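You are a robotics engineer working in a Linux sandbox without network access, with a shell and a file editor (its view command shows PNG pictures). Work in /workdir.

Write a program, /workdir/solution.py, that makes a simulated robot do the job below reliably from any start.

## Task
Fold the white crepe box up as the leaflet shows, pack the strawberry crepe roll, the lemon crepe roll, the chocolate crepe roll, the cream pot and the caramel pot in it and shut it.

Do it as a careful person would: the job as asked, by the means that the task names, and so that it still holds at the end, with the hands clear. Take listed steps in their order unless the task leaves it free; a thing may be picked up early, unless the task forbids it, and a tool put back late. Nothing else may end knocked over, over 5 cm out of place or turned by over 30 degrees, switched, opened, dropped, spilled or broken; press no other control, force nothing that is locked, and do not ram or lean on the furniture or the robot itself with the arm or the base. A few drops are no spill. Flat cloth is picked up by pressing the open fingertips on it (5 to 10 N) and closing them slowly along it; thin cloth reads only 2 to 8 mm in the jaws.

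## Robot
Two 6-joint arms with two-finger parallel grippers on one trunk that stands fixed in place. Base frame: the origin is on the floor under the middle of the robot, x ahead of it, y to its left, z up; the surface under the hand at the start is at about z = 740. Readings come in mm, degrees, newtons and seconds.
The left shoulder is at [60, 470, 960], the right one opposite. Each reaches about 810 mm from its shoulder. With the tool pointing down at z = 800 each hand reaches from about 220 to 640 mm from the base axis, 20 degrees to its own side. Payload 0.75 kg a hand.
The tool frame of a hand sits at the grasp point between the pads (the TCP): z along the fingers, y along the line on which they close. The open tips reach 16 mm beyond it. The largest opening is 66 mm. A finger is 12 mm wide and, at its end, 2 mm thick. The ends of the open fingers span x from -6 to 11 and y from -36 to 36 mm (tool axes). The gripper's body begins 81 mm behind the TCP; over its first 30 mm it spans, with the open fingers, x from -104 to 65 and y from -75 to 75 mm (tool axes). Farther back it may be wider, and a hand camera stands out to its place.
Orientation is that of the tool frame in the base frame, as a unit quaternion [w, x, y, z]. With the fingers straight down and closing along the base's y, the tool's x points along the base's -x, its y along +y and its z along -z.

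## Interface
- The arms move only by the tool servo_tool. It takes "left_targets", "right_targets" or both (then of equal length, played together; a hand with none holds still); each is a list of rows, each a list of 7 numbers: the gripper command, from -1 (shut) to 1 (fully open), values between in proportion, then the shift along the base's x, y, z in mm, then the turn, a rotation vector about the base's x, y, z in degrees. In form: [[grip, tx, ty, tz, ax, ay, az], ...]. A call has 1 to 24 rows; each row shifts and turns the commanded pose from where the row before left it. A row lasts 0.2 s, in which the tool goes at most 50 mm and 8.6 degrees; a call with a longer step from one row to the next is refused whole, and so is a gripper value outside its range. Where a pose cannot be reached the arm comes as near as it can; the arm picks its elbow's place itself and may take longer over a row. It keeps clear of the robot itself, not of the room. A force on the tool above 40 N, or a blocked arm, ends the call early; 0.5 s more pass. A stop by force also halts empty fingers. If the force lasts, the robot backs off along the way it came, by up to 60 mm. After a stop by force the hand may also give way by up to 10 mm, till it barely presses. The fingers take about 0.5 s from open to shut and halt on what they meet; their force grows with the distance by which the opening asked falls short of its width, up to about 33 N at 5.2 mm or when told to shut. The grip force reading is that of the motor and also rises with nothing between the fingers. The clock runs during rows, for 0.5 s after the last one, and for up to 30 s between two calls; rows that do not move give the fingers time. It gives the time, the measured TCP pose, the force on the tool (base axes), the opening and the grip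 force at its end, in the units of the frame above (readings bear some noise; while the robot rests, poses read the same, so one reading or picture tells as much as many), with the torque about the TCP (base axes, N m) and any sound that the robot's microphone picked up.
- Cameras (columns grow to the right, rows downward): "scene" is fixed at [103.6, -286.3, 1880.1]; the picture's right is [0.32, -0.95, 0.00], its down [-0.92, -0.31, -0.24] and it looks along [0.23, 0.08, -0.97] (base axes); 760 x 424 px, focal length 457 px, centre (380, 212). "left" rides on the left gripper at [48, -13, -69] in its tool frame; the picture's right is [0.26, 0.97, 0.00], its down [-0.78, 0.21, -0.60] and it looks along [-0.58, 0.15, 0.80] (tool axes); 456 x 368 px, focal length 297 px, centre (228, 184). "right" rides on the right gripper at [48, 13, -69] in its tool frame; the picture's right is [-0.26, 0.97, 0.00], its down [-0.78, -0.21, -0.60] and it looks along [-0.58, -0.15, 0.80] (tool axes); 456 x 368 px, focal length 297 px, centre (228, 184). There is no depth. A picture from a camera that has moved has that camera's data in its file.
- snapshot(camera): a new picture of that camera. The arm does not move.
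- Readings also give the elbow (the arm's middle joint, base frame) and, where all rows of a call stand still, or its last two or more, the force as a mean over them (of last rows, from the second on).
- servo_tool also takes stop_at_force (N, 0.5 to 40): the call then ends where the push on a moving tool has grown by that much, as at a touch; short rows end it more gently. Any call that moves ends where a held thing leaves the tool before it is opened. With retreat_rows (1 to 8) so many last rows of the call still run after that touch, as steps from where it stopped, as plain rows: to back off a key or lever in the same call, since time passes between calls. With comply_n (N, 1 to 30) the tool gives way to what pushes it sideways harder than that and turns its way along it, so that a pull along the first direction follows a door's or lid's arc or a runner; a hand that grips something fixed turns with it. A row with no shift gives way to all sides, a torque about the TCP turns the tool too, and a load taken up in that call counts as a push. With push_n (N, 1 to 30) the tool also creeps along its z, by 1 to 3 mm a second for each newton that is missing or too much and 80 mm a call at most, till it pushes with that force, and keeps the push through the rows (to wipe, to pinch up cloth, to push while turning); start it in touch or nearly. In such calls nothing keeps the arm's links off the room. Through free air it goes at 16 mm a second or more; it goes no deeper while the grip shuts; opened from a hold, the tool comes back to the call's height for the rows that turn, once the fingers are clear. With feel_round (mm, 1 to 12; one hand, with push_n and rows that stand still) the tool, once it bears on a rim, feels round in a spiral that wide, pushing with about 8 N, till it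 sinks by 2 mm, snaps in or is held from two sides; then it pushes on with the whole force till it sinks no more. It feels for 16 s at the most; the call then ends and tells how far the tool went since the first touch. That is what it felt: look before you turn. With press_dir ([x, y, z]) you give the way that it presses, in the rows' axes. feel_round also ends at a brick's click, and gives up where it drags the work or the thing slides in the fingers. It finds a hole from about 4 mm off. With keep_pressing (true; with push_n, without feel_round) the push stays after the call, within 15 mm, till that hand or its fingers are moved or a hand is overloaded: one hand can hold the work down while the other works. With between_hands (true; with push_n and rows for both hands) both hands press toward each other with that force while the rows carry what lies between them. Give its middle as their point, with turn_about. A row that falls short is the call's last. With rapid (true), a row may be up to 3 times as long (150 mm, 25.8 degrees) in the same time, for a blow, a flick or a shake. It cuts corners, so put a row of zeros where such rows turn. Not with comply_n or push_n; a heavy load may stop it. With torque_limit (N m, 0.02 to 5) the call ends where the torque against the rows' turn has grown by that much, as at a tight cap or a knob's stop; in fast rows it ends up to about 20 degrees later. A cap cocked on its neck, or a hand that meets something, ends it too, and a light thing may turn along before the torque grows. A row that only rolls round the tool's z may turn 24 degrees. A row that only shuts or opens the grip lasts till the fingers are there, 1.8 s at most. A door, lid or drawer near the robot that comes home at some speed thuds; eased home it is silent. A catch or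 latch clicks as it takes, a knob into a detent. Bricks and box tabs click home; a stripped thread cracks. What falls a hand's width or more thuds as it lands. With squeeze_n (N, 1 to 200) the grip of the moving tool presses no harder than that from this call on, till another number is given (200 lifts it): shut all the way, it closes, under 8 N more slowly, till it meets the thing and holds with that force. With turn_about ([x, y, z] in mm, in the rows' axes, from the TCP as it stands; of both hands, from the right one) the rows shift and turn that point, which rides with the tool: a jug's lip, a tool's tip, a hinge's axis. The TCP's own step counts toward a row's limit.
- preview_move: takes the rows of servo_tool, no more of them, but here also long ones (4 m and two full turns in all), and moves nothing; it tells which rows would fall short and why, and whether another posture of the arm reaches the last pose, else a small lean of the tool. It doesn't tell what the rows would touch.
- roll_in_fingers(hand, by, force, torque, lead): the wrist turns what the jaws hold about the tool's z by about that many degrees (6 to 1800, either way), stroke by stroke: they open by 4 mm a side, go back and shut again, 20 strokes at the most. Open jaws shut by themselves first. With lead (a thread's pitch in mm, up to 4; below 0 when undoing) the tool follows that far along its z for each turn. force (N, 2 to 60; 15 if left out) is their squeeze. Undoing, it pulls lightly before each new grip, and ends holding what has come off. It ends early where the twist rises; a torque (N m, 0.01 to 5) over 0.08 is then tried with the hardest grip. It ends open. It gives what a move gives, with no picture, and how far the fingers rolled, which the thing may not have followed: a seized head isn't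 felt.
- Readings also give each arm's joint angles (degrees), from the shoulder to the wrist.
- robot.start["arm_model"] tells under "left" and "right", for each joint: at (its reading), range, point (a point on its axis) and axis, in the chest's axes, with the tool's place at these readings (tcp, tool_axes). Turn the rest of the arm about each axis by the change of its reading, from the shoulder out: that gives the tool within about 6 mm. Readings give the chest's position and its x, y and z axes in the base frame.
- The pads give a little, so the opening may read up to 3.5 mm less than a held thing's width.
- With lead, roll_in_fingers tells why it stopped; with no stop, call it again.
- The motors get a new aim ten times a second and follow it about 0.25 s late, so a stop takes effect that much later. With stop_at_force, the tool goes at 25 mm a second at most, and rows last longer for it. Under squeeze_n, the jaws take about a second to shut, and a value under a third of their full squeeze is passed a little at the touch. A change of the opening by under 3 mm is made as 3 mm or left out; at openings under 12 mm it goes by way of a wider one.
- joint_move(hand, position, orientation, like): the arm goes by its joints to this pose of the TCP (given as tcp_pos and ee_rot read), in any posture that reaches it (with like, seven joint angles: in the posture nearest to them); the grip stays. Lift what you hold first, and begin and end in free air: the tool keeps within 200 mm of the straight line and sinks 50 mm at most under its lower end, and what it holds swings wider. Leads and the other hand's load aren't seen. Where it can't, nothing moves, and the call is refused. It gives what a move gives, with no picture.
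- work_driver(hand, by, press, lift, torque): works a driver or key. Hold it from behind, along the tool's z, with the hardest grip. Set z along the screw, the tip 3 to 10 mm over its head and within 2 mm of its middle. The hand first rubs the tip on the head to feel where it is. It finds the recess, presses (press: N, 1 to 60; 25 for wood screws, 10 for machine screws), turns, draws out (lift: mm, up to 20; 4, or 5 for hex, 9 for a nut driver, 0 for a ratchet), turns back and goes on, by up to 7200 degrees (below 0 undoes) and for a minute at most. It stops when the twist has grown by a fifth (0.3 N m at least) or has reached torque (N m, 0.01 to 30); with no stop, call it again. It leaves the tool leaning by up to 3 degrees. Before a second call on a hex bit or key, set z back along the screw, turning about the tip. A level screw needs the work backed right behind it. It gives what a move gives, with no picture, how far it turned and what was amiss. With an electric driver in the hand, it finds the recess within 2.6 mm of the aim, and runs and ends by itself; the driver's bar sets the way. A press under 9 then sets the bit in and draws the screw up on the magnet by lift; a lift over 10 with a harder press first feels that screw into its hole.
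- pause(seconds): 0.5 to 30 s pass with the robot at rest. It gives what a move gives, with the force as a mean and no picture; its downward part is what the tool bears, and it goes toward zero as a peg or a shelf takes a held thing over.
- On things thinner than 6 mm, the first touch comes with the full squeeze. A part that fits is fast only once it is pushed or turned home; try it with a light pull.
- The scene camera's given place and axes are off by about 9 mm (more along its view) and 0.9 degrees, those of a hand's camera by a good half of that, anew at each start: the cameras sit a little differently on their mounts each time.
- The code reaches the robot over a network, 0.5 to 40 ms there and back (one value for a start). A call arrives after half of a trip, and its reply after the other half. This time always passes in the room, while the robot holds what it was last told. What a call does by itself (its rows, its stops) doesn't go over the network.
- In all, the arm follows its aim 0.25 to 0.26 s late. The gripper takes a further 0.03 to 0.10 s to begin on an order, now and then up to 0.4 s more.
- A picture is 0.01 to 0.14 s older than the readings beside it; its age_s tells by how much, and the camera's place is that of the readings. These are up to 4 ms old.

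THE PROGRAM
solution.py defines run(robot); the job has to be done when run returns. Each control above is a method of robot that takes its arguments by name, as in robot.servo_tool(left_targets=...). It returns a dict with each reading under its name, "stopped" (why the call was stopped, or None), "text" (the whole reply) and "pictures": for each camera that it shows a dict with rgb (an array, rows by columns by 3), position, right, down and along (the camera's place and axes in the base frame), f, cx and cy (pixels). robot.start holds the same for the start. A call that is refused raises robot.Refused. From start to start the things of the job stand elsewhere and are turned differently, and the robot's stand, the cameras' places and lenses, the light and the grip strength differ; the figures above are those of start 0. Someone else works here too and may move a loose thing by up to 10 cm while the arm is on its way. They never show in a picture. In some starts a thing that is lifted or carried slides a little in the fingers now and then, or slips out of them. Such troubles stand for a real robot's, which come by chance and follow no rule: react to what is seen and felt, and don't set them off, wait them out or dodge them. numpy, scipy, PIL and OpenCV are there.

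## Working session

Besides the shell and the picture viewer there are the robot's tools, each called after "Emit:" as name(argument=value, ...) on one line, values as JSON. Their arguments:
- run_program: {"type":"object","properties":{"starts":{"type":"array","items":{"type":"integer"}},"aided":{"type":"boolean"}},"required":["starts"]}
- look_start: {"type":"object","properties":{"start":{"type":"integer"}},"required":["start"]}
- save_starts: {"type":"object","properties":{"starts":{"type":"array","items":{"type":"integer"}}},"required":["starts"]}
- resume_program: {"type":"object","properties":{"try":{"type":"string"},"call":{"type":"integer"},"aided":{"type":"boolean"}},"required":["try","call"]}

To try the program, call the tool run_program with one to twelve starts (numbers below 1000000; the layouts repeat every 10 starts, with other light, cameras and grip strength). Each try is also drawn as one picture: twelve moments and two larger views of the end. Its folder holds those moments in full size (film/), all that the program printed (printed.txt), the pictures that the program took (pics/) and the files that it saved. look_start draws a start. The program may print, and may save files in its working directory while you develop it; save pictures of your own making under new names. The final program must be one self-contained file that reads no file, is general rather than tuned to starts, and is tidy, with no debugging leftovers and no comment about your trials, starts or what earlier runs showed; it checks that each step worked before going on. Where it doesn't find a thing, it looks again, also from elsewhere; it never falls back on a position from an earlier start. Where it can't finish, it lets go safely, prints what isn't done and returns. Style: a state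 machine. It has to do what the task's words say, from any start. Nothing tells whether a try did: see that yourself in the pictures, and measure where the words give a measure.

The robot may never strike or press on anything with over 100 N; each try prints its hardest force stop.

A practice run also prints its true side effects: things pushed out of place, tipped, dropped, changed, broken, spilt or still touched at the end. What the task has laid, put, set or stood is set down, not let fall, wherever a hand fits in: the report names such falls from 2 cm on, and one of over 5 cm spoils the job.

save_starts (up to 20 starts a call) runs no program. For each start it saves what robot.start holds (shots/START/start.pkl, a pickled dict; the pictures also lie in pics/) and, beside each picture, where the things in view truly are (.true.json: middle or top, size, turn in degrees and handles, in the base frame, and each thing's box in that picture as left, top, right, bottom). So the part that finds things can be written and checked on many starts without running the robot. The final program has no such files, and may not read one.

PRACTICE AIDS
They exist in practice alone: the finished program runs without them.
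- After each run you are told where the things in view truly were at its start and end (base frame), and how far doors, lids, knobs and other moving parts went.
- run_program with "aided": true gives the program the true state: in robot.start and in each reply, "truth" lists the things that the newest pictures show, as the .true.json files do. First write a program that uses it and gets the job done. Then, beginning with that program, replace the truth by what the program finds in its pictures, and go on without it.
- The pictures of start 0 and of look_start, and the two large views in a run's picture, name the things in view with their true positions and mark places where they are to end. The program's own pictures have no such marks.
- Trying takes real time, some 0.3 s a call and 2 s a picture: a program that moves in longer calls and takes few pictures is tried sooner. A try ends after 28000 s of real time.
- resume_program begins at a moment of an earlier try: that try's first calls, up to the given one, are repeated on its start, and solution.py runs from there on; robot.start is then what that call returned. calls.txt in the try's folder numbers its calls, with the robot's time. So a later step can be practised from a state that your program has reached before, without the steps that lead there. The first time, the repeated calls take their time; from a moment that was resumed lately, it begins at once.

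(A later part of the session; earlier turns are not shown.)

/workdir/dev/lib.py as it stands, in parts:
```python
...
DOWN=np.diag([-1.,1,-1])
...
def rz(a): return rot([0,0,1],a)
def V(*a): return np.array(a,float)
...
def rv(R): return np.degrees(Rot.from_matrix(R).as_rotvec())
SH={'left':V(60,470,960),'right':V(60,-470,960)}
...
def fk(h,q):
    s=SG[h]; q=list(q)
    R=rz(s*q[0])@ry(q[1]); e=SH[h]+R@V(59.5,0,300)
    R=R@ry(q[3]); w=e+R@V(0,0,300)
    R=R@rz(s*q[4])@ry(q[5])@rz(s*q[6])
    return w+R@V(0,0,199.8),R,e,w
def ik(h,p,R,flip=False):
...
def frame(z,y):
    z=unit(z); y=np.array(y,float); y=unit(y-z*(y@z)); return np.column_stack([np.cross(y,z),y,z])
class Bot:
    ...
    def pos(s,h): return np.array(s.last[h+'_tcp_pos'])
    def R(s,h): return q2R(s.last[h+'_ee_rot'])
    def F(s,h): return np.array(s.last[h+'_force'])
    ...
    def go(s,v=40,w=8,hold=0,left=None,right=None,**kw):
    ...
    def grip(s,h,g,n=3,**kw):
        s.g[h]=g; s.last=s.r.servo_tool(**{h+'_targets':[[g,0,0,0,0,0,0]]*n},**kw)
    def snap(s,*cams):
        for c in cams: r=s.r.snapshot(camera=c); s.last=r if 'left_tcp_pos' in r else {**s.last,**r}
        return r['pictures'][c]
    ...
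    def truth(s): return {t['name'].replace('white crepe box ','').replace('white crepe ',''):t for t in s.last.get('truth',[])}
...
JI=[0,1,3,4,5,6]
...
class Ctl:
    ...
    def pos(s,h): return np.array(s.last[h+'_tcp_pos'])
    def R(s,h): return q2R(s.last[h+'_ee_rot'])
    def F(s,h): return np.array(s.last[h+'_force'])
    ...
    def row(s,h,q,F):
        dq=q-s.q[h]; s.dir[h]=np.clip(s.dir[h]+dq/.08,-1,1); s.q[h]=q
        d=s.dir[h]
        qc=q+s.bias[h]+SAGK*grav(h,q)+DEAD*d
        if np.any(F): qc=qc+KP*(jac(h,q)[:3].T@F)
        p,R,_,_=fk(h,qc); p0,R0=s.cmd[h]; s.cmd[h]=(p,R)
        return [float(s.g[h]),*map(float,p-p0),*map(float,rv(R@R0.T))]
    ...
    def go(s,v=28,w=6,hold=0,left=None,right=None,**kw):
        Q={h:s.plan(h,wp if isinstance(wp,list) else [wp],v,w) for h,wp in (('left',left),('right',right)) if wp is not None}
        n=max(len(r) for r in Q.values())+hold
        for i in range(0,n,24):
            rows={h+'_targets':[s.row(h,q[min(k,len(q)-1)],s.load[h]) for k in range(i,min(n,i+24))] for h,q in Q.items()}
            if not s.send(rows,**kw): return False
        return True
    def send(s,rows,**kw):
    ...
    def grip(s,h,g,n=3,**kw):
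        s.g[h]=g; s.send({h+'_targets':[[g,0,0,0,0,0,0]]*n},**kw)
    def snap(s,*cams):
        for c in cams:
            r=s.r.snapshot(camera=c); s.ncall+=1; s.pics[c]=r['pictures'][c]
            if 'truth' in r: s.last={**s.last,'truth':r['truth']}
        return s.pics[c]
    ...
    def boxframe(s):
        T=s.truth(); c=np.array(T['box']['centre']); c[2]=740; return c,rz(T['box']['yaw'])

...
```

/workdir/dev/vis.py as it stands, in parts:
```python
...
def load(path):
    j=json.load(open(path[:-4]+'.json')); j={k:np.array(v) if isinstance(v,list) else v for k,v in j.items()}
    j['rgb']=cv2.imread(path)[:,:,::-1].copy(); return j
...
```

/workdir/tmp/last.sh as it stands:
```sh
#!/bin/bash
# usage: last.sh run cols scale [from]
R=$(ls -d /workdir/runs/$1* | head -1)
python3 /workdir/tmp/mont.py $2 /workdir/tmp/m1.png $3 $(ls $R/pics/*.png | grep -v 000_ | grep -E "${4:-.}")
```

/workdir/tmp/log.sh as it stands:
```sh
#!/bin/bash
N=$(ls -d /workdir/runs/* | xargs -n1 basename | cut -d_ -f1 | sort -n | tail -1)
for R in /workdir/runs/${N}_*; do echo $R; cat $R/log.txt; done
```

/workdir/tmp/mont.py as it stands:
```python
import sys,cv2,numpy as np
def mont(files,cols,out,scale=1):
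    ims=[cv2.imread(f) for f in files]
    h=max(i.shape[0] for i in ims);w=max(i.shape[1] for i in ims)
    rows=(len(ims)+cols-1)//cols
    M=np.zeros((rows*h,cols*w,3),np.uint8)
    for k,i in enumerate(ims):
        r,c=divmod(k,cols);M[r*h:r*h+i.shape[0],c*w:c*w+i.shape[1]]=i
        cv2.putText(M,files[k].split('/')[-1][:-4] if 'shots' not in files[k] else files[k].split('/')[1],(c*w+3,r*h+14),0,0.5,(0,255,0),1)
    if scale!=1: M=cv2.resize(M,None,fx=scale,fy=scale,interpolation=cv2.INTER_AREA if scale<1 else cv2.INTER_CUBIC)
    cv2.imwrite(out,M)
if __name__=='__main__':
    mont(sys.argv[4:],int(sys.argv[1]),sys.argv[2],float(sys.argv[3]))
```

Emit:
run_program(starts=[3,0], aided=true)

```text
start 3: the program ran to its end; ended at 19 s after 20 calls; force stops 0; side effects: none; picture: runs/035_start3/film.png
truly, at the start (base frame, mm): white crepe box middle [446.0, 94.0, 741.0], turned -174.0 degrees; strawberry crepe roll middle [510.0, 460.0, 750.0], turned 2.0 degrees; white crepe box inside top [446.0, 93.0, 743.0], turned -174.0 degrees; lemon crepe roll middle [376.0, 347.0, 750.0], turned 18.0 degrees; chocolate crepe roll middle [641.0, -338.0, 750.0], turned 161.0 degrees; cream pot middle [482.0, -394.0, 750.0], turned 10.0 degrees; caramel pot middle [545.0, -498.0, 750.0], turned -169.0 degrees; white crepe box right side middle [319.0, 81.0, 741.0], turned to 0.0 degrees (shut 90.0, open 0.0); white crepe box right back ear middle [332.0, -51.0, 741.0], turned to 0.0 degrees (shut 90.0, open 0.0); white crepe box right lid wing middle [356.0, -181.0, 741.0], turned to 0.0 degrees (shut 90.0, open 0.0); white crepe box right front ear middle [305.0, 213.0, 741.0], turned to -0.0 degrees (shut 90.0, open 0.0); white crepe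 box back wall middle [460.0, -38.0, 741.0], turned to -0.0 degrees (shut 90.0, open 0.0); white crepe box front wall middle [433.0, 227.0, 741.0], turned to -0.0 degrees (shut 90.0, open 0.0); white crepe box lid middle [473.0, -166.0, 741.0], turned to 0.0 degrees (shut 90.0, open 0.0); white crepe box wall top middle [430.0, 257.0, 741.0], turned to -0.0 degrees (shut 90.0, open 0.0); white crepe box inner wall middle [427.0, 286.0, 741.0], turned to 0.0 degrees (shut 90.0, open 0.0)
truly, at the end (base frame, mm): white crepe box middle [446.0, 94.0, 741.0], turned -174.0 degrees; strawberry crepe roll middle [510.0, 460.0, 750.0], turned 2.0 degrees; white crepe box inside top [446.0, 93.0, 743.0], turned -174.0 degrees; lemon crepe roll middle [376.0, 347.0, 750.0], turned 18.0 degrees; chocolate crepe roll middle [641.0, -338.0, 750.0], turned 161.0 degrees; cream pot middle [482.0, -394.0, 750.0], turned 10.0 degrees; caramel pot middle [545.0, -498.0, 750.0], turned -169.0 degrees; white crepe box front wall middle [433.0, 227.0, 741.0], turned to -0.0 degrees (shut 90.0, open 0.0); white crepe box wall top middle [430.0, 257.0, 741.0], turned to -0.0 degrees (shut 90.0, open 0.0); white crepe box inner wall middle [427.0, 286.0, 741.0], turned to 0.0 degrees (shut 90.0, open 0.0); white crepe box left front ear middle [560.0, 239.0, 741.0], turned to -0.0 degrees (shut 90.0, open 0.0); white crepe box right front ear middle [305.0, 213.0, 741.0], turned to -0.0 degrees (shut 90.0, open 0.0); white crepe box left side middle [574.0, 107.0, 741.0], turned to 0.0 degrees (shut 90.0, open 0.0); white crepe box right side middle [319.0, 81.0, 741.0], turned to 0.0 degrees (shut 90.0, open 0.0); white crepe box back wall middle [460.0, -38.0, 741.0], turned to -0.0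 degrees (shut 90.0, open 0.0); white crepe box left back ear middle [587.0, -25.0, 741.0], turned to 0.0 degrees (shut 90.0, open 0.0)
truly, parts that move: white crepe box right side turns from 90 (shut) to 0 (open) degrees: 0 at the start, 0 to 0 on the way, 0 at the end; white crepe box right back ear turns from 90 (shut) to 0 (open) degrees: 0 at the start, 0 to 0 on the way, 0 at the end; white crepe box right lid wing turns from 90 (shut) to 0 (open) degrees: 0 at the start, 0 to 0 on the way, 0 at the end; white crepe box right front ear turns from 90 (shut) to 0 (open) degrees: -0 at the start, -0 to -0 on the way, -0 at the end; white crepe box back wall turns from 90 (shut) to 0 (open) degrees: -0 at the start, -0 to -0 on the way, -0 at the end; white crepe box front wall turns from 90 (shut) to 0 (open) degrees: -0 at the start, -0 to -0 on the way, -0 at the end; white crepe box lid turns from 90 (shut) to 0 (open) degrees: 0 at the start, 0 to 0 on the way, 0 at the end; white crepe box wall top turns from 90 (shut) to 0 (open) degrees: -0 at the start, -0 to -0 on the way, -0 at the end
ABORTED

start 0: the program ran to its end; ended at 18 s after 20 calls; force stops 0; side effects: none; picture: runs/035_start0/film.png
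truly, at the start (base frame, mm): white crepe box middle [397.0, 154.0, 741.0], turned 178.0 degrees; strawberry crepe roll middle [451.0, 466.0, 750.0], turned -32.0 degrees; white crepe box inside top [397.0, 152.0, 743.0], turned 178.0 degrees; lemon crepe roll middle [654.0, 356.0, 750.0], turned -144.0 degrees; chocolate crepe roll middle [624.0, -430.0, 750.0], turned -144.0 degrees; cream pot middle [348.0, -395.0, 750.0], turned -99.0 degrees; caramel pot middle [328.0, -513.0, 750.0], turned -80.0 degrees; white crepe box right lid wing middle [271.0, -107.0, 741.0], turned to 0.0 degrees (shut 90.0, open 0.0); white crepe box lid middle [389.0, -107.0, 741.0], turned to 0.0 degrees (shut 90.0, open 0.0); white crepe box lid flap middle [385.0, -231.0, 741.0], turned to 0.0 degrees (shut 90.0, open 0.0); white crepe box right side middle [269.0, 158.0, 741.0], turned to 0.0 degrees (shut 90.0, open 0.0); white crepe box right front ear middle [273.0, 290.0, 741.0], turned to -0.0 degrees (shut 90.0, open 0.0); white crepe box front wall middle [401.0, 287.0, 741.0], turned to -0.0 degrees (shut 90.0, open 0.0); white crepe box right back ear middle [265.0, 25.0, 741.0], turned to 0.0 degrees (shut 90.0, open 0.0); white crepe box back wall middle [393.0, 21.0, 741.0], turned to -0.0 degrees (shut 90.0, open 0.0); white crepe box left lid wing middle [507.0, -115.0, 741.0], turned to 0.0 degrees (shut 90.0, open 0.0)
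truly, at the end (base frame, mm): white crepe box middle [397.0, 154.0, 741.0], turned 178.0 degrees; strawberry crepe roll middle [451.0, 466.0, 750.0], turned -32.0 degrees; white crepe box inside top [397.0, 152.0, 743.0], turned 178.0 degrees; lemon crepe roll middle [654.0, 356.0, 750.0], turned -144.0 degrees; chocolate crepe roll middle [624.0, -430.0, 750.0], turned -144.0 degrees; cream pot middle [348.0, -395.0, 750.0], turned -99.0 degrees; caramel pot middle [328.0, -513.0, 750.0], turned -80.0 degrees; white crepe box front wall middle [401.0, 287.0, 741.0], turned to -0.0 degrees (shut 90.0, open 0.0); white crepe box left side middle [525.0, 150.0, 741.0], turned to 0.0 degrees (shut 90.0, open 0.0); white crepe box left front ear middle [529.0, 282.0, 741.0], turned to -0.0 degrees (shut 90.0, open 0.0); white crepe box wall top middle [402.0, 317.0, 741.0], turned to -0.0 degrees (shut 90.0, open 0.0); white crepe box inner wall middle [403.0, 346.0, 741.0], turned to 0.0 degrees (shut 90.0, open 0.0); white crepe box right side middle [269.0, 158.0, 741.0], turned to 0.0 degrees (shut 90.0, open 0.0); white crepe box right front ear middle [273.0, 290.0, 741.0], turned to -0.0 degrees (shut 90.0, open 0.0); white crepe box back wall middle [393.0, 21.0, 741.0], turned to -0.0 degrees (shut 90.0, open 0.0); white crepe box left back ear middle [521.0, 17.0, 741.0], turned to 0.0 degrees (shut 90.0, open 0.0)
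truly, parts that move: white crepe box right lid wing turns from 90 (shut) to 0 (open) degrees: 0 at the start, 0 to 0 on the way, 0 at the end; white crepe box lid turns from 90 (shut) to 0 (open) degrees: 0 at the start, 0 to 0 on the way, 0 at the end; white crepe box lid flap turns from 90 (shut) to 0 (open) degrees: 0 at the start, 0 to 0 on the way, 0 at the end; white crepe box right side turns from 90 (shut) to 0 (open) degrees: 0 at the start, 0 to 0 on the way, 0 at the end; white crepe box right front ear turns from 90 (shut) to 0 (open) degrees: -0 at the start, -0 to -0 on the way, -0 at the end; white crepe box front wall turns from 90 (shut) to 0 (open) degrees: -0 at the start, -0 to -0 on the way, -0 at the end; white crepe box right back ear turns from 90 (shut) to 0 (open) degrees: 0 at the start, 0 to 0 on the way, 0 at the end; white crepe box back wall turns from 90 (shut) to 0 (open) degrees: -0 at the start, -0 to -0 on the way, -0 at the end
ABORTED
```

```bash
cd /workdir; tmp/log.sh; tmp/last.sh 035_start3 7 0.55 'left|right'
```

```text
/workdir/runs/035_start0
!! 19 ['left hand out of reach, approached as far as the arm can: row 7 (row 7: joint 6 at its end (1 is at the shoulder); short by 11.0 mm and 5.0 degrees)']
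all last):
  File "/workdir/dev/lib.py", line 185, in run
    try: f(robot)
         ~^^^^^^^
  File "solution.py", line 13, in run
    try: b.go(**{h:(V(p[0],s*p[1],p[2]),lean(dx,s*dy,(s*y[0],y[1],0)))},v=40,w=7.5)
         ~~~~^^^^^^^^^^^^^^^^^^^^^^^^^^^^^^^^^^^^^^^^^^^^^^^^^^^^^^^^^^^^^^^^^^^^^^
  File "/workdir/dev/lib.py", line 142, in go
    if not s.send(rows,**kw): return False
           ~~~~~~^^^^^^^^^^^
  File "/workdir/dev/lib.py", line 151, in send
    if 'stop_at_force' not in kw and 'held thing' not in str(s.last['stopped']): s.snap('scene'); raise Abort()
                                                                                                  ^^^^^^^^^^^^^
lib.Abort

/workdir/runs/035_start3
!! 19 ['left hand out of reach, approached as far as the arm can: row 7 (row 7: joint 6 at its end (1 is at the shoulder); short by 12.0 mm and 5.0 degrees)']
all last):
  File "/workdir/dev/lib.py", line 185, in run
    try: f(robot)
         ~^^^^^^^
  File "solution.py", line 13, in run
    try: b.go(**{h:(V(p[0],s*p[1],p[2]),lean(dx,s*dy,(s*y[0],y[1],0)))},v=40,w=7.5)
         ~~~~^^^^^^^^^^^^^^^^^^^^^^^^^^^^^^^^^^^^^^^^^^^^^^^^^^^^^^^^^^^^^^^^^^^^^^
  File "/workdir/dev/lib.py", line 142, in go
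    if not s.send(rows,**kw): return False
           ~~~~~~^^^^^^^^^^^
  File "/workdir/dev/lib.py", line 151, in send
    if 'stop_at_force' not in kw and 'held thing' not in str(s.last['stopped']): s.snap('scene'); raise Abort()
                                                                                                  ^^^^^^^^^^^^^
lib.Abort
```

View /workdir/tmp/m1.png

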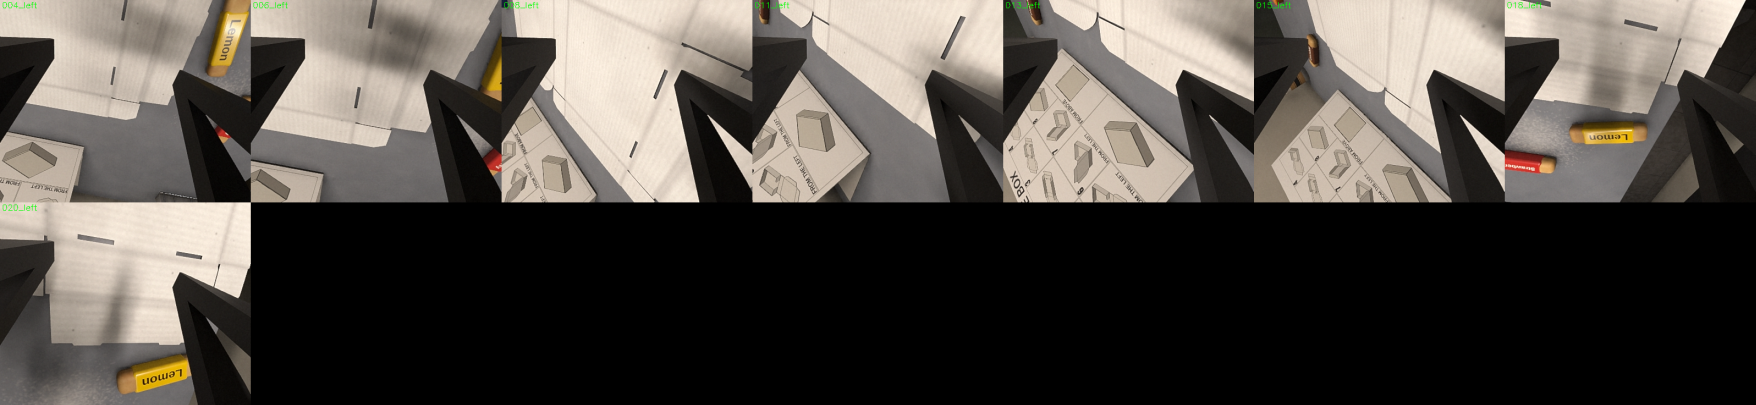

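```bash
cd /workdir; cat >> dev/lib.py <<'E'
def jplan(s,h,p,R,v=42,w=7.6):
    q1=ik(h,np.array(p)-R@s.tip[h],R)
    if q1 is None or abs(q1[6])>172 or abs(q1[4])>172 or q1[5]>124 or q1[1]>69: raise ValueError(f'unreachable {h} {p} {q1}')
    q0=s.q[h]
    for n in range(1,200):
        Q=[q0+(q1-q0)*i/n for i in range(n+1)]; F=[fk(h,q) for q in Q]
        if all(np.linalg.norm(a[0]-c[0])<v and np.linalg.norm(rv(a[1]@c[1].T))<w for a,c in zip(F,F[1:])): return Q[1:]
def jgo(s,**to):
    Q={h:jplan(s,h,*t) for h,t in to.items()}; n=max(len(r) for r in Q.values())
    for i in range(0,n,24):
        s.send({h+'_targets':[s.row(h,q[min(k,len(q)-1)],s.load[h]) for k in range(i,min(n,i+24))] for h,q in Q.items()})
Ctl.jgo=jgo
E
cat > solution.py <<'E'
import sys; sys.path.insert(0,'/workdir/dev')
from lib import *
@experiment
def run(robot):
    b=Ctl(robot); c,B=b.boxframe(); out=[]
    b.go(left=(V(330,400,1000),DOWN),right=(V(330,-400,1000),DOWN)); b.snap('scene'); T=b.truth()
    def lean(dx,dy,y): return frame([-np.tan(np.radians(dx)),-np.tan(np.radians(dy)),-1],y)
    for h,s in (('left',1),('right',-1)):
        P=[((400,200,930),0,0,(0,1,0)),((400,200,850),0,0,(0,1,0)),((330,200,850),0,45,(0,1,0)),((430,250,850),0,45,(0,1,0)),((450,130,850),-20,25,(0,1,0)),
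           ((380,20,880),-10,25,(0,1,0)),((400,100,880),0,0,(-1,1,0)),((400,100,880),0,0,(-1,.3,0)),((400,200,880),0,0,(1,1,0)),((400,250,880),0,0,(1,0,0)),((480,270,860),10,15,(1,0,0)),((480,250,860),-40,10,(1,0,0)),((330,250,860),40,10,(1,0,0)),((330,250,860),0,15,(1,0,0)),
           ((480,200,880),0,0,(1,-1,0)),((400,200,880),25,0,(0,1,0)),((400,200,850),0,0,(0,1,0))]
        for p,dx,dy,y in P:
            try: b.jgo(**{h:(V(p[0],s*p[1],p[2]),lean(dx,s*dy,(s*y[0],y[1],0)))})
            except ValueError as e: print(e); continue
            b.grip(h,1,n=1); pic=b.snap(h); out.append(dict(h=h,pic=pic,pos=b.pos(h),R=b.R(h),q=b.last[h+'_joint angles'],dir=b.dir[h].copy()))
            pickle.dump((T,out),open('cal.pkl','wb'))
        b.jgo(**{h:(V(330,s*400,1000),DOWN)})
E
```

```text
(no output)
```

Emit:
run_program(starts=[3,0], aided=true)

```text
start 3: the program ran to its end; ended at 107 s after 106 calls; force stops 0; side effects: none; picture: runs/036_start3/film.png
truly, at the start (base frame, mm): white crepe box middle [446.0, 94.0, 741.0], turned -174.0 degrees; strawberry crepe roll middle [510.0, 460.0, 750.0], turned 2.0 degrees; white crepe box inside top [446.0, 93.0, 743.0], turned -174.0 degrees; lemon crepe roll middle [376.0, 347.0, 750.0], turned 18.0 degrees; chocolate crepe roll middle [641.0, -338.0, 750.0], turned 161.0 degrees; cream pot middle [482.0, -394.0, 750.0], turned 10.0 degrees; caramel pot middle [545.0, -498.0, 750.0], turned -169.0 degrees; white crepe box right side middle [319.0, 81.0, 741.0], turned to 0.0 degrees (shut 90.0, open 0.0); white crepe box right back ear middle [332.0, -51.0, 741.0], turned to 0.0 degrees (shut 90.0, open 0.0); white crepe box right lid wing middle [356.0, -181.0, 741.0], turned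 to 0.0 degrees (shut 90.0, open 0.0); white crepe box right front ear middle [305.0, 213.0, 741.0], turned to -0.0 degrees (shut 90.0, open 0.0); white crepe box back wall middle [460.0, -38.0, 741.0], turned to -0.0 degrees (shut 90.0, open 0.0); white crepe box front wall middle [433.0, 227.0, 741.0], turned to -0.0 degrees (shut 90.0, open 0.0); white crepe box lid middle [473.0, -166.0, 741.0], turned to 0.0 degrees (shut 90.0, open 0.0); white crepe box wall top middle [430.0, 257.0, 741.0], turned to -0.0 degrees (shut 90.0, open 0.0); white crepe box inner wall middle [427.0, 286.0, 741.0], turned to 0.0 degrees (shut 90.0, open 0.0)
truly, at the end (base frame, mm): white crepe box middle [446.0, 94.0, 741.0], turned -174.0 degrees; strawberry crepe roll middle [510.0, 460.0, 750.0], turned 2.0 degrees; white crepe box inside top [446.0, 93.0, 743.0], turned -174.0 degrees; lemon crepe roll middle [376.0, 347.0, 750.0], turned 18.0 degrees; chocolate crepe roll middle [641.0, -338.0, 750.0], turned 161.0 degrees; cream pot middle [482.0, -394.0, 750.0], turned 10.0 degrees; caramel pot middle [545.0, -498.0, 750.0], turned -169.0 degrees; white crepe box inner wall middle [427.0, 286.0, 741.0], turned to 0.0 degrees (shut 90.0, open 0.0); white crepe box wall top middle [430.0, 257.0, 741.0], turned to -0.0 degrees (shut 90.0, open 0.0); white crepe box right front ear middle [305.0, 213.0, 741.0], turned to -0.0 degrees (shut 90.0, open 0.0); white crepe box lid flap middle [485.0, -289.0, 741.0], turned to 0.0 degrees (shut 90.0, open 0.0); white crepe box front wall middle [433.0, 227.0, 741.0], turned to -0.0 degrees (shut 90.0, open 0.0); white crepe box right lid wing middle [356.0, -181.0, 741.0], turned to 0.0 degrees (shut 90.0, open 0.0); white crepe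 box lid middle [473.0, -166.0, 741.0], turned to 0.0 degrees (shut 90.0, open 0.0); white crepe box left front ear middle [560.0, 239.0, 741.0], turned to -0.0 degrees (shut 90.0, open 0.0); white crepe box right side middle [319.0, 81.0, 741.0], turned to 0.0 degrees (shut 90.0, open 0.0)
truly, parts that move: white crepe box right side turns from 90 (shut) to 0 (open) degrees: 0 at the start, 0 to 0 on the way, 0 at the end; white crepe box right back ear turns from 90 (shut) to 0 (open) degrees: 0 at the start, 0 to 0 on the way, 0 at the end; white crepe box right lid wing turns from 90 (shut) to 0 (open) degrees: 0 at the start, 0 to 0 on the way, 0 at the end; white crepe box right front ear turns from 90 (shut) to 0 (open) degrees: -0 at the start, -0 to -0 on the way, -0 at the end; white crepe box back wall turns from 90 (shut) to 0 (open) degrees: -0 at the start, -0 to -0 on the way, -0 at the end; white crepe box front wall turns from 90 (shut) to 0 (open) degrees: -0 at the start, -0 to -0 on the way, -0 at the end; white crepe box lid turns from 90 (shut) to 0 (open) degrees: 0 at the start, 0 to 0 on the way, 0 at the end; white crepe box wall top turns from 90 (shut) to 0 (open) degrees: -0 at the start, -0 to -0 on the way, -0 at the end

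start 0: the program ran to its end; ended at 105 s after 106 calls; force stops 0; side effects: none; picture: runs/036_start0/film.png
truly, at the start (base frame, mm): white crepe box middle [397.0, 154.0, 741.0], turned 178.0 degrees; strawberry crepe roll middle [451.0, 466.0, 750.0], turned -32.0 degrees; white crepe box inside top [397.0, 152.0, 743.0], turned 178.0 degrees; lemon crepe roll middle [654.0, 356.0, 750.0], turned -144.0 degrees; chocolate crepe roll middle [624.0, -430.0, 750.0], turned -144.0 degrees; cream pot middle [348.0, -395.0, 750.0], turned -99.0 degrees; caramel pot middle [328.0, -513.0, 750.0], turned -80.0 degrees; white crepe box right lid wing middle [271.0, -107.0, 741.0], turned to 0.0 degrees (shut 90.0, open 0.0); white crepe box lid middle [389.0, -107.0, 741.0], turned to 0.0 degrees (shut 90.0, open 0.0); white crepe box lid flap middle [385.0, -231.0, 741.0], turned to 0.0 degrees (shut 90.0, open 0.0); white crepe box right side middle [269.0, 158.0, 741.0], turned to 0.0 degrees (shut 90.0, open 0.0); white crepe box right front ear middle [273.0, 290.0, 741.0], turned to -0.0 degrees (shut 90.0, open 0.0); white crepe box front wall middle [401.0, 287.0, 741.0], turned to -0.0 degrees (shut 90.0, open 0.0); white crepe box right back ear middle [265.0, 25.0, 741.0], turned to 0.0 degrees (shut 90.0, open 0.0); white crepe box back wall middle [393.0, 21.0, 741.0], turned to -0.0 degrees (shut 90.0, open 0.0); white crepe box left lid wing middle [507.0, -115.0, 741.0], turned to 0.0 degrees (shut 90.0, open 0.0)
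truly, at the end (base frame, mm): white crepe box middle [397.0, 154.0, 741.0], turned 178.0 degrees; strawberry crepe roll middle [451.0, 466.0, 750.0], turned -32.0 degrees; white crepe box inside top [397.0, 152.0, 743.0], turned 178.0 degrees; lemon crepe roll middle [654.0, 356.0, 750.0], turned -144.0 degrees; chocolate crepe roll middle [624.0, -430.0, 750.0], turned -144.0 degrees; cream pot middle [348.0, -395.0, 750.0], turned -99.0 degrees; caramel pot middle [328.0, -513.0, 750.0], turned -80.0 degrees; white crepe box inner wall middle [403.0, 346.0, 741.0], turned to 0.0 degrees (shut 90.0, open 0.0); white crepe box wall top middle [402.0, 317.0, 741.0], turned to -0.0 degrees (shut 90.0, open 0.0); white crepe box right front ear middle [273.0, 290.0, 741.0], turned to -0.0 degrees (shut 90.0, open 0.0); white crepe box front wall middle [401.0, 287.0, 741.0], turned to -0.0 degrees (shut 90.0, open 0.0); white crepe box lid flap middle [385.0, -231.0, 741.0], turned to 0.0 degrees (shut 90.0, open 0.0); white crepe box left front ear middle [529.0, 282.0, 741.0], turned to -0.0 degrees (shut 90.0, open 0.0); white crepe box right side middle [269.0, 158.0, 741.0], turned to 0.0 degrees (shut 90.0, open 0.0); white crepe box right lid wing middle [271.0, -107.0, 741.0], turned to 0.0 degrees (shut 90.0, open 0.0); white crepe box lid middle [389.0, -107.0, 741.0], turned to 0.0 degrees (shut 90.0, open 0.0)
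truly, parts that move: white crepe box right lid wing turns from 90 (shut) to 0 (open) degrees: 0 at the start, 0 to 0 on the way, 0 at the end; white crepe box lid turns from 90 (shut) to 0 (open) degrees: 0 at the start, 0 to 0 on the way, 0 at the end; white crepe box lid flap turns from 90 (shut) to 0 (open) degrees: 0 at the start, 0 to 0 on the way, 0 at the end; white crepe box right side turns from 90 (shut) to 0 (open) degrees: 0 at the start, 0 to 0 on the way, 0 at the end; white crepe box right front ear turns from 90 (shut) to 0 (open) degrees: -0 at the start, -0 to -0 on the way, -0 at the end; white crepe box front wall turns from 90 (shut) to 0 (open) degrees: -0 at the start, -0 to -0 on the way, -0 at the end; white crepe box right back ear turns from 90 (shut) to 0 (open) degrees: 0 at the start, 0 to 0 on the way, 0 at the end; white crepe box back wall turns from 90 (shut) to 0 (open) degrees: -0 at the start, -0 to -0 on the way, -0 at the end
```

```bash
cd /workdir; tmp/log.sh; tmp/last.sh 036_start3 7 0.55 'left|right'
```

```text
/workdir/runs/036_start0
/workdir/runs/036_start3
```

View /workdir/tmp/m1.png

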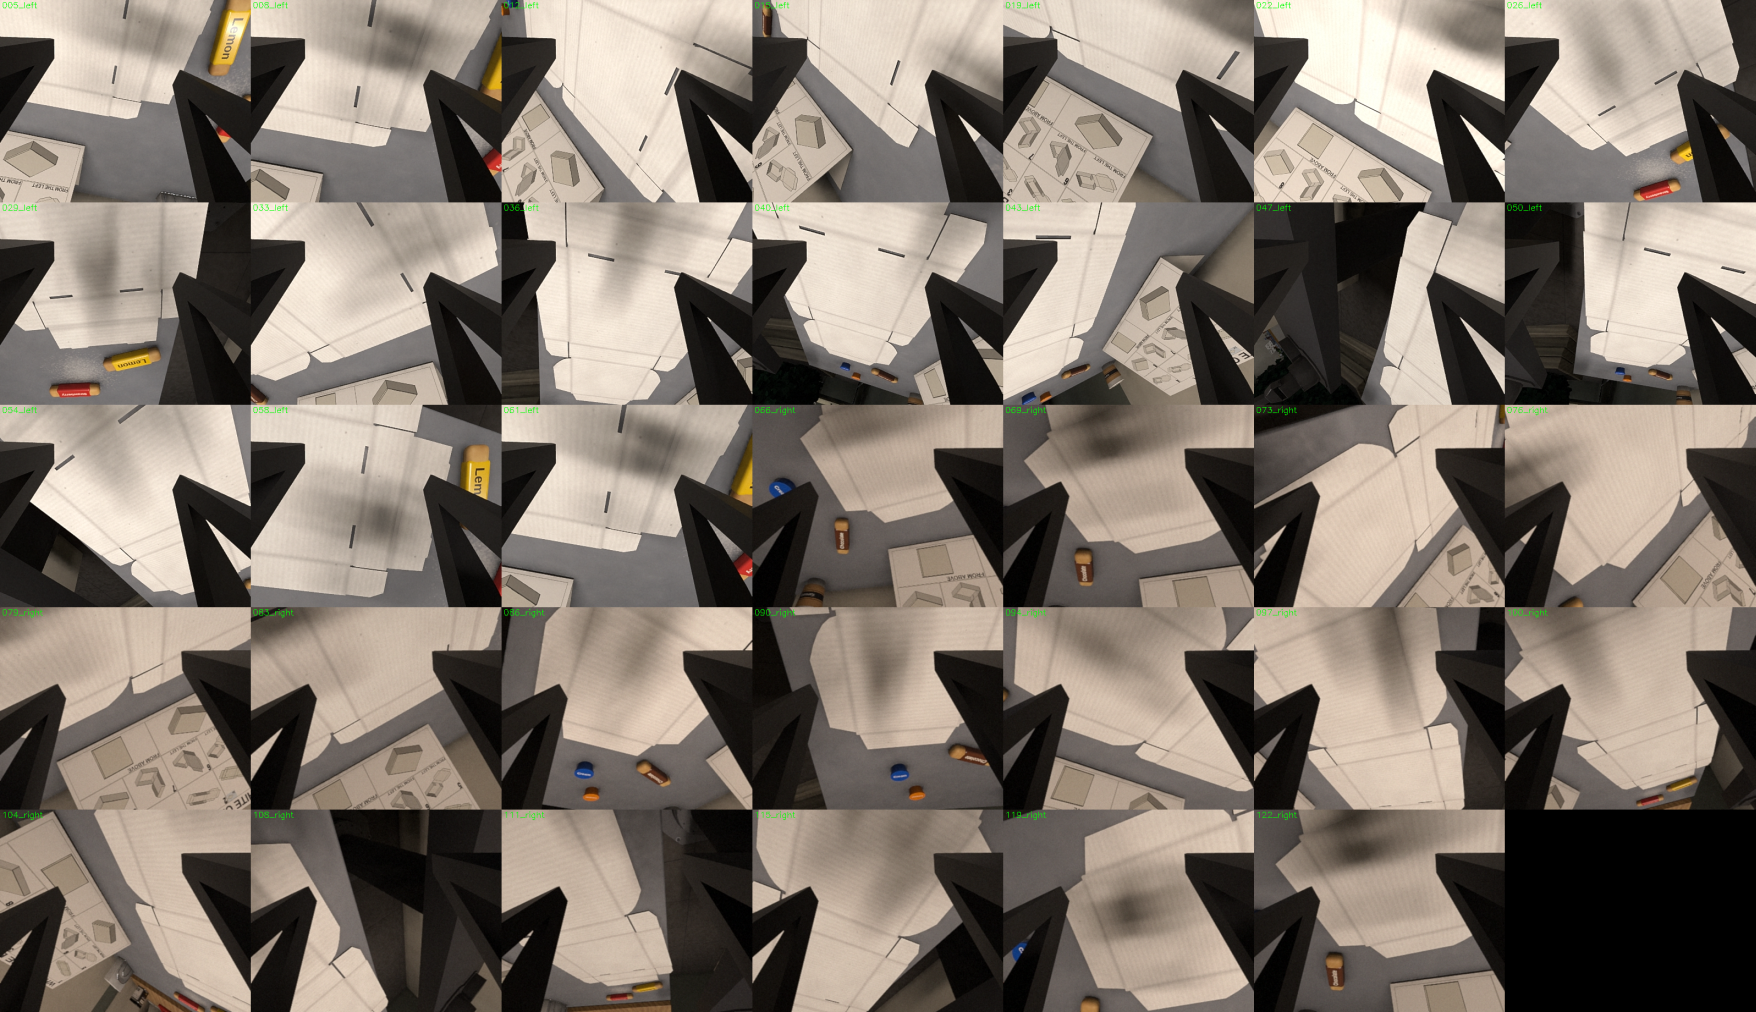

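```bash
cd /workdir; cat > dev/fit0.py <<'E'
import sys; sys.path.insert(0,'/workdir/dev')
from lib import *
import cv2
from scipy.optimize import least_squares
def mir(P): return [(-x,y) for x,y in P]
half=[(0,-216),(39,-216),(39,-218.7),(73,-218.7),(73,-216),(96,-216),(96,-166),None,(104.3,-161.8),(143,-161.8),(153,-141),(153,-103.1),None,(154.7,-103.1),(154.7,103.1),None,(153,103.1),(153,141),(143,161.8),(104.3,161.8),None,(139.3,215),(139.3,300),None,(92,364),(81,407.2),(0,407.2),None,(74,-101.7),(38,-101.7),None,(38,-97.9),(74,-97.9),None,(103,-159),(103,-107),None,(104.3,-107),(104.3,-159),None,(102,107),(102,159),None,(104.3,159),(104.3,107)]
def samples(step=5):
    P=[];N=[]
    for a,b in zip(half,half[1:]):
        if a is None or b is None: continue
        a=np.array(a,float);b=np.array(b,float);L=np.linalg.norm(b-a)
        if L<6 or abs(abs(a[0])-103)<1.4 and abs(a[0]-b[0])<.1: continue
        n=max(1,int(L/step)); t=(b-a)/L
        for i in range(n):
            p=a+(b-a)*(i+.5)/n; nn=np.array([t[1],-t[0]])
            if abs(p[1]+99.8)<3 and abs(p[0])<80: nn=np.array([0,-np.sign(p[1]+99.8)])
            for s in (1,-1): P.append([s*p[0],p[1],3.2]); N.append([s*nn[0],nn[1],0])
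    return np.array(P),np.array(N)
def camof(pic): return np.array(pic['position']),np.column_stack([pic['right'],pic['down'],pic['along']])
def pj(pic,p,R,P):
    d=(P-p)@R; z=np.maximum(d[:,2:],5); return d[:,:2]/z*pic['f']+[pic['cx']-.5,pic['cy']-.5],d[:,2]
def samp(im,uv): 
    s=uv.shape[:-1]; u=uv.reshape(-1,uv.shape[-2],2).astype(np.float32); return cv2.remap(im,u[...,0],u[...,1],cv2.INTER_LINEAR,borderMode=cv2.BORDER_REPLICATE).reshape(s)
def fit(pic,c,B,mask):
    P,N=samples(); P=c+P@B.T; N=N@B.T; p0,R0=camof(pic)
    g=np.log(pic['rgb'].astype(np.float32).mean(2)+25)
    H,W=g.shape
    def pose(x): return p0+x[:3],Rot.from_rotvec(np.radians(x[3:])).as_matrix()@R0
    def geom(x):
        p,R=pose(x); uv,z=pj(pic,p,R,P); T=np.cross(N,[0,0,1.]); t=pj(pic,p,R,P+T)[0]-uv; n=np.column_stack([t[:,1],-t[:,0]]); n/=np.linalg.norm(n,axis=1)[:,None]+1e-9
        n*=np.sign(((pj(pic,p,R,P+N)[0]-uv)*n).sum(1))[:,None]; return uv,n,z
    x=np.zeros(6); gb=cv2.GaussianBlur(g,(0,0),2.5); gx=cv2.Sobel(gb,cv2.CV_32F,1,0)/8*(1-mask); gy=cv2.Sobel(gb,cv2.CV_32F,0,1)/8*(1-mask)
    best=(-1e9,)
    for roll in np.arange(-6,6.1,1.5):
        xx=np.r_[0,0,0,R0[:,2]*roll]; uv,n,z=geom(xx); ok=(z>30)&(uv[:,0]>-30)&(uv[:,0]<W+30)&(uv[:,1]>-30)&(uv[:,1]<H+30); uv=uv[ok];n=n[ok]
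        D=np.array([(a,b) for a in range(-42,43,3) for b in range(-42,43,3)]); U=uv[None]+D[:,None]; ins=(U[...,0]>1)&(U[...,0]<W-2)&(U[...,1]>1)&(U[...,1]<H-2)
        s=(np.clip(-(samp(gx,U)*n[:,0]+samp(gy,U)*n[:,1]),-.02,.06)*ins).sum(1)*(1-.1*(D**2).sum(1)/42**2); i=s.argmax()
        if s[i]>best[0]: best=(s[i],xx,D[i],uv,ok)
    _,xx,D,uv,ok=best
    x=least_squares(lambda x:np.r_[(pj(pic,*pose(x),P[ok])[0]-uv-D).ravel()/10,x[:3]/3],xx).x
    for rng in (12,8,5,3,2.5):
        uv,n,z=geom(x); ok=(z>30)&(uv[:,0]>4)&(uv[:,0]<W-5)&(uv[:,1]>4)&(uv[:,1]<H-5); I=np.nonzero(ok)[0]
        t=np.arange(-rng,rng+.1,.25); U=uv[I,None]+n[I,None]*t[None,:,None]
        lin=np.exp(g); d=(samp(lin,U-n[I,None]*.7)-samp(lin,U+n[I,None]*.7))/samp(lin,U-n[I,None]*2); d=d*(samp(mask,U).max(1)<.5)[:,None]
        k=d.argmax(1); good=(d.max(1)>.08)&(k>0)&(k<len(t)-1); I=I[good]; Q=U[good,k[good]]
        r=least_squares(lambda x:np.r_[((pj(pic,*pose(x),P[I])[0]-Q)*n[I]).sum(1),x[:3]/20],x,loss='cauchy',f_scale=max(.7,rng/5)); x=r.x
    J=r.jac; cov=np.linalg.inv(J.T@J)*.5**2*4
    return x,pose(x),dict(n=len(I),rms=np.median(np.abs(r.fun[:-3])),sd=np.sqrt(np.diag(cov)),cov=cov,Q=Q,I=I,nn=n[I],P=P[I],uv=geom(x)[0][ok])
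def boxpose(T):
    c=np.array(T['box']['centre']); c[2]=740; d=np.array(T['lid flap']['centre'])-np.array(T['inner wall']['centre']); return c,rz(np.degrees(np.arctan2(d[1],d[0]))-90)
def fmask(out,h):
    m=np.max([o['pic']['rgb'].mean(2) for o in out if o['h']==h],0)<75
    return cv2.dilate(m.astype(np.uint8),np.ones((9,9))).astype(np.float32)
if __name__=='__main__':
    for run in sys.argv[1:]:
        T,out=pickle.load(open(f'runs/{run}/cal.pkl','rb')); c,B=boxpose(T); ims=[]; M={h:fmask(out,h) for h in SH}
        for o in out:
            x,(p,R),inf=fit(o['pic'],c,B,M[o['h']]); o.update(x=x,cam=(p,R),inf=inf)
            p0,R0=camof(o['pic']); dR=R@R0.T; tip=o['pos']+o['R'][:,2]*16; tt=p+dR@(tip-p0)
            print(o['h'][0],np.array(o['q'])[JI].round(0),'tip',tt-tip,'rot',x[3:],'tool',o['R'].T@x[3:],inf['n'],round(inf['rms'],2),inf['sd'][:3].max().round(1))
            im=o['pic']['rgb'][:,:,::-1].copy()
            for u in inf['uv']: cv2.circle(im,tuple(np.round(u).astype(int)),1,(0,0,255),-1)
            ims.append(cv2.resize(im,None,fx=.55,fy=.55,interpolation=cv2.INTER_AREA))
        ims+=[ims[0]*0]*(-len(ims)%7); cv2.imwrite('tmp/m1.png',np.vstack([np.hstack(ims[i:i+7]) for i in range(0,len(ims),7)]))
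        pickle.dump((T,out),open(f'runs/{run}/fit.pkl','wb'))
E
python dev/fit0.py 036_start3
```

```text
l [38. 17. 89.  0. 74. 38.] tip [ 3.1  5.5 -4.7] rot [-3.   0.7  2.2] tool [ 3.   0.7 -2.2] 104 0.24 4.3
l [38. 23. 97.  0. 60. 38.] tip [ 5.9  5.4 -3.8] rot [-2.7  0.9  2.8] tool [ 2.7  0.9 -2.9] 98 0.25 2.5
l [ 23.  11. 133.  74.  42. -37.] tip [24.3  5.3 -3.1] rot [-1.8  1.6  3.4] tool [ 1.8 -1.4 -3.5] 123 0.2 2.4
l [ 10.  22. 115.  61.  54. -32.] tip [15.3  4.3 -4. ] rot [-2.  -0.7  3.6] tool [ 2. -3. -2.] 96 0.21 3.0
l [ 38.  22. 104.  18.  25.  19.] tip [  3.3  14.1 -25.8] rot [-3.  -7.8  1.4] tool [ 2.3 -8.1  1. ] 68 0.12 12.2
l [52. 26. 90. 12. 39. 41.] tip [-10.7   5.7   5.4] rot [-1.1  0.7  3.9] tool [ 0.4 -1.  -3.9] 74 0.23 24.7
l [48. 33. 73. -0. 74. 92.] tip [-2.6 11.5 -1.6] rot [-3.2  2.   2.4] tool [ 0.9  3.7 -2.5] 120 0.26 2.7
l [ 48.  33.  73.  -0.  74. 120.] tip [-7.1 11.  -1.2] rot [-3.5  2.2  2.6] tool [-1.1  3.9 -2.7] 116 0.26 3.9
l [38. 20. 94.  0. 65. -7.] tip [ 4.7 -7.3 -7.3] rot [-1.7 -0.7  3.1] tool [ 0.7 -1.6 -3.1] 124 0.29 2.8
l [ 33.  16. 102.   0.  63. -57.] tip [  4.8 -14.3  -1.7] rot [-2.2  0.8  3.2] tool [ 0.8 -2.2 -3.2] 163 0.5 1.1
l [ 17.  30.  84.  18.  72. -81.] tip [ 10.9 -14.8   0.8] rot [-2.6  0.6  2.8] tool [-0.2 -3.  -2.4] 182 0.26 1.0
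l [ 34.  14. 121. -64.  16.   6.] tip [13.2 -5.   0.8] rot [-2.7  1.1  3.3] tool [ 0.5  0.1 -4.4] 129 0.23 4.1
l [ 25.  30.  94.  23.  91. -76.] tip [ 16.5 -18.4   1.4] rot [-1.1  4.1  2.9] tool [ 3.5 -3.1 -2.1] 93 0.26 5.9
l [ 31.   4. 124.  18.  46. -72.] tip [  8.1 -16.7  -0.4] rot [-2.4  0.9  3.9] tool [-0.1 -2.4 -4. ] 172 0.23 1.6
l [  33.   32.   75.   -0.   73. -103.] tip [ -6.9 -15.4   0.5] rot [-2.6  0.   2.8] tool [-1.8 -1.8 -2.8] 133 0.32 3.5
l [32. 35. 73. 13. 93. 30.] tip [ 5.1  3.3 -6.7] rot [-2.6  0.8  2.4] tool [ 3.4  0.8 -1.1] 116 0.27 2.7
l [38. 23. 97.  0. 60. 38.] tip [ 6.1  5.2 -3.8] rot [-2.7  0.9  2.9] tool [ 2.7  0.9 -2.9] 99 0.25 2.5
r [39. 17. 89.  0. 74. 38.] tip [14.2 15.7 -3.7] rot [-3.1 -1.4  0.3] tool [ 3.1 -1.4 -0.3] 65 0.2 9.9
r [39. 23. 97.  0. 60. 39.] tip [10.6 12.5 -5.2] rot [-2.2 -1.9  1.2] tool [ 2.2 -1.9 -1.2] 53 0.03 5.4
r [ 24.  11. 132.  74.  42. -36.] tip [  0.9  13.7 -14.9] rot [-1.8 -1.   2.6] tool [ 1.8  1.2 -2.5] 115 0.24 1.3
r [ 10.  22. 114.  61.  53. -32.] tip [ -3.9   9.3 -10.3] rot [-2.9 -0.4  2.3] tool [ 2.9  1.4 -1.9] 81 0.28 1.9
r [ 38.  22. 105.  19.  24.  18.] tip [-46.3  13.8   5.6] rot [-2.3 -7.5 -0.5] tool [ 2.3 -6.7 -3.4] 53 0.16 24.5
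r [52. 26. 89. 13. 40. 41.] tip [ 2.  16.3 -6. ] rot [-0.5 -3.3  1.1] tool [ 0.4 -2.5 -2.5] 79 0.08 5.7
r [48. 33. 73.  0. 74. 92.] tip [  7.8   0.9 -12.4] rot [-1.5 -3.6  1.3] tool [-1.5 -3.6 -1.3] 67 0.03 3.9
r [ 48.  33.  73.  -0.  74. 120.] tip [ 7.1  2.3 -9.6] rot [-1.7 -3.3  0.5] tool [-2.7 -2.6 -0.6] 69 0.22 7.6
r [39. 20. 94. -0. 65. -7.] tip [ 5.4 13.3 -5.5] rot [-1.6 -2.4  1.4] tool [ 2.9 -0.6 -1.4] 124 0.25 2.1
r [ 33.  16. 102.   0.  62. -57.] tip [-0.4 15.  -6.3] rot [-2.3 -2.6  1.5] tool [ 2.6  2.3 -1.5] 147 0.04 1.2
r [ 18.  30.  84.  18.  72. -81.] tip [-4.2 12.2 -7.8] rot [-3.6 -1.8  1.3] tool [ 1.4  3.8 -1.1] 213 0.18 0.8
r [ 34.  14. 121. -66.  16.   8.] tip [-21.9  22.3   7.4] rot [-1.7 -1.8  1.7] tool [ 1.5  0.  -2.6] 150 0.25 6.9
r [ 25.  30.  94.  23.  90. -76.] tip [  2.6 -32.1  50.3] rot [-8.  -4.5  2.9] tool [3.8 8.5 2.3] 89 0.23 16.1
r [ 31.   4. 125.  18.  45. -71.] tip [ 0.6 14.1 -3.9] rot [-2.5 -2.   2.4] tool [ 1.3  2.5 -2.9] 217 0.26 1.8
r [  33.   32.   74.    0.   74. -102.] tip [-9.  12.  -8.8] rot [-2.5 -3.2  0.8] tool [ 0.5  4.  -0.8] 89 0.15 1.8
r [32. 35. 73. 13. 93. 30.] tip [16.8 17.3 -9.7] rot [-5.2  0.9 -1.6] tool [4.  0.9 3.7] 64 0.09 6.7
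r [38. 23. 97.  0. 60. 38.] tip [11.1 13.3 -4.1] rot [-2.3 -1.5  1. ] tool [ 2.2 -1.5 -1. ] 54 0.22 5.4
```

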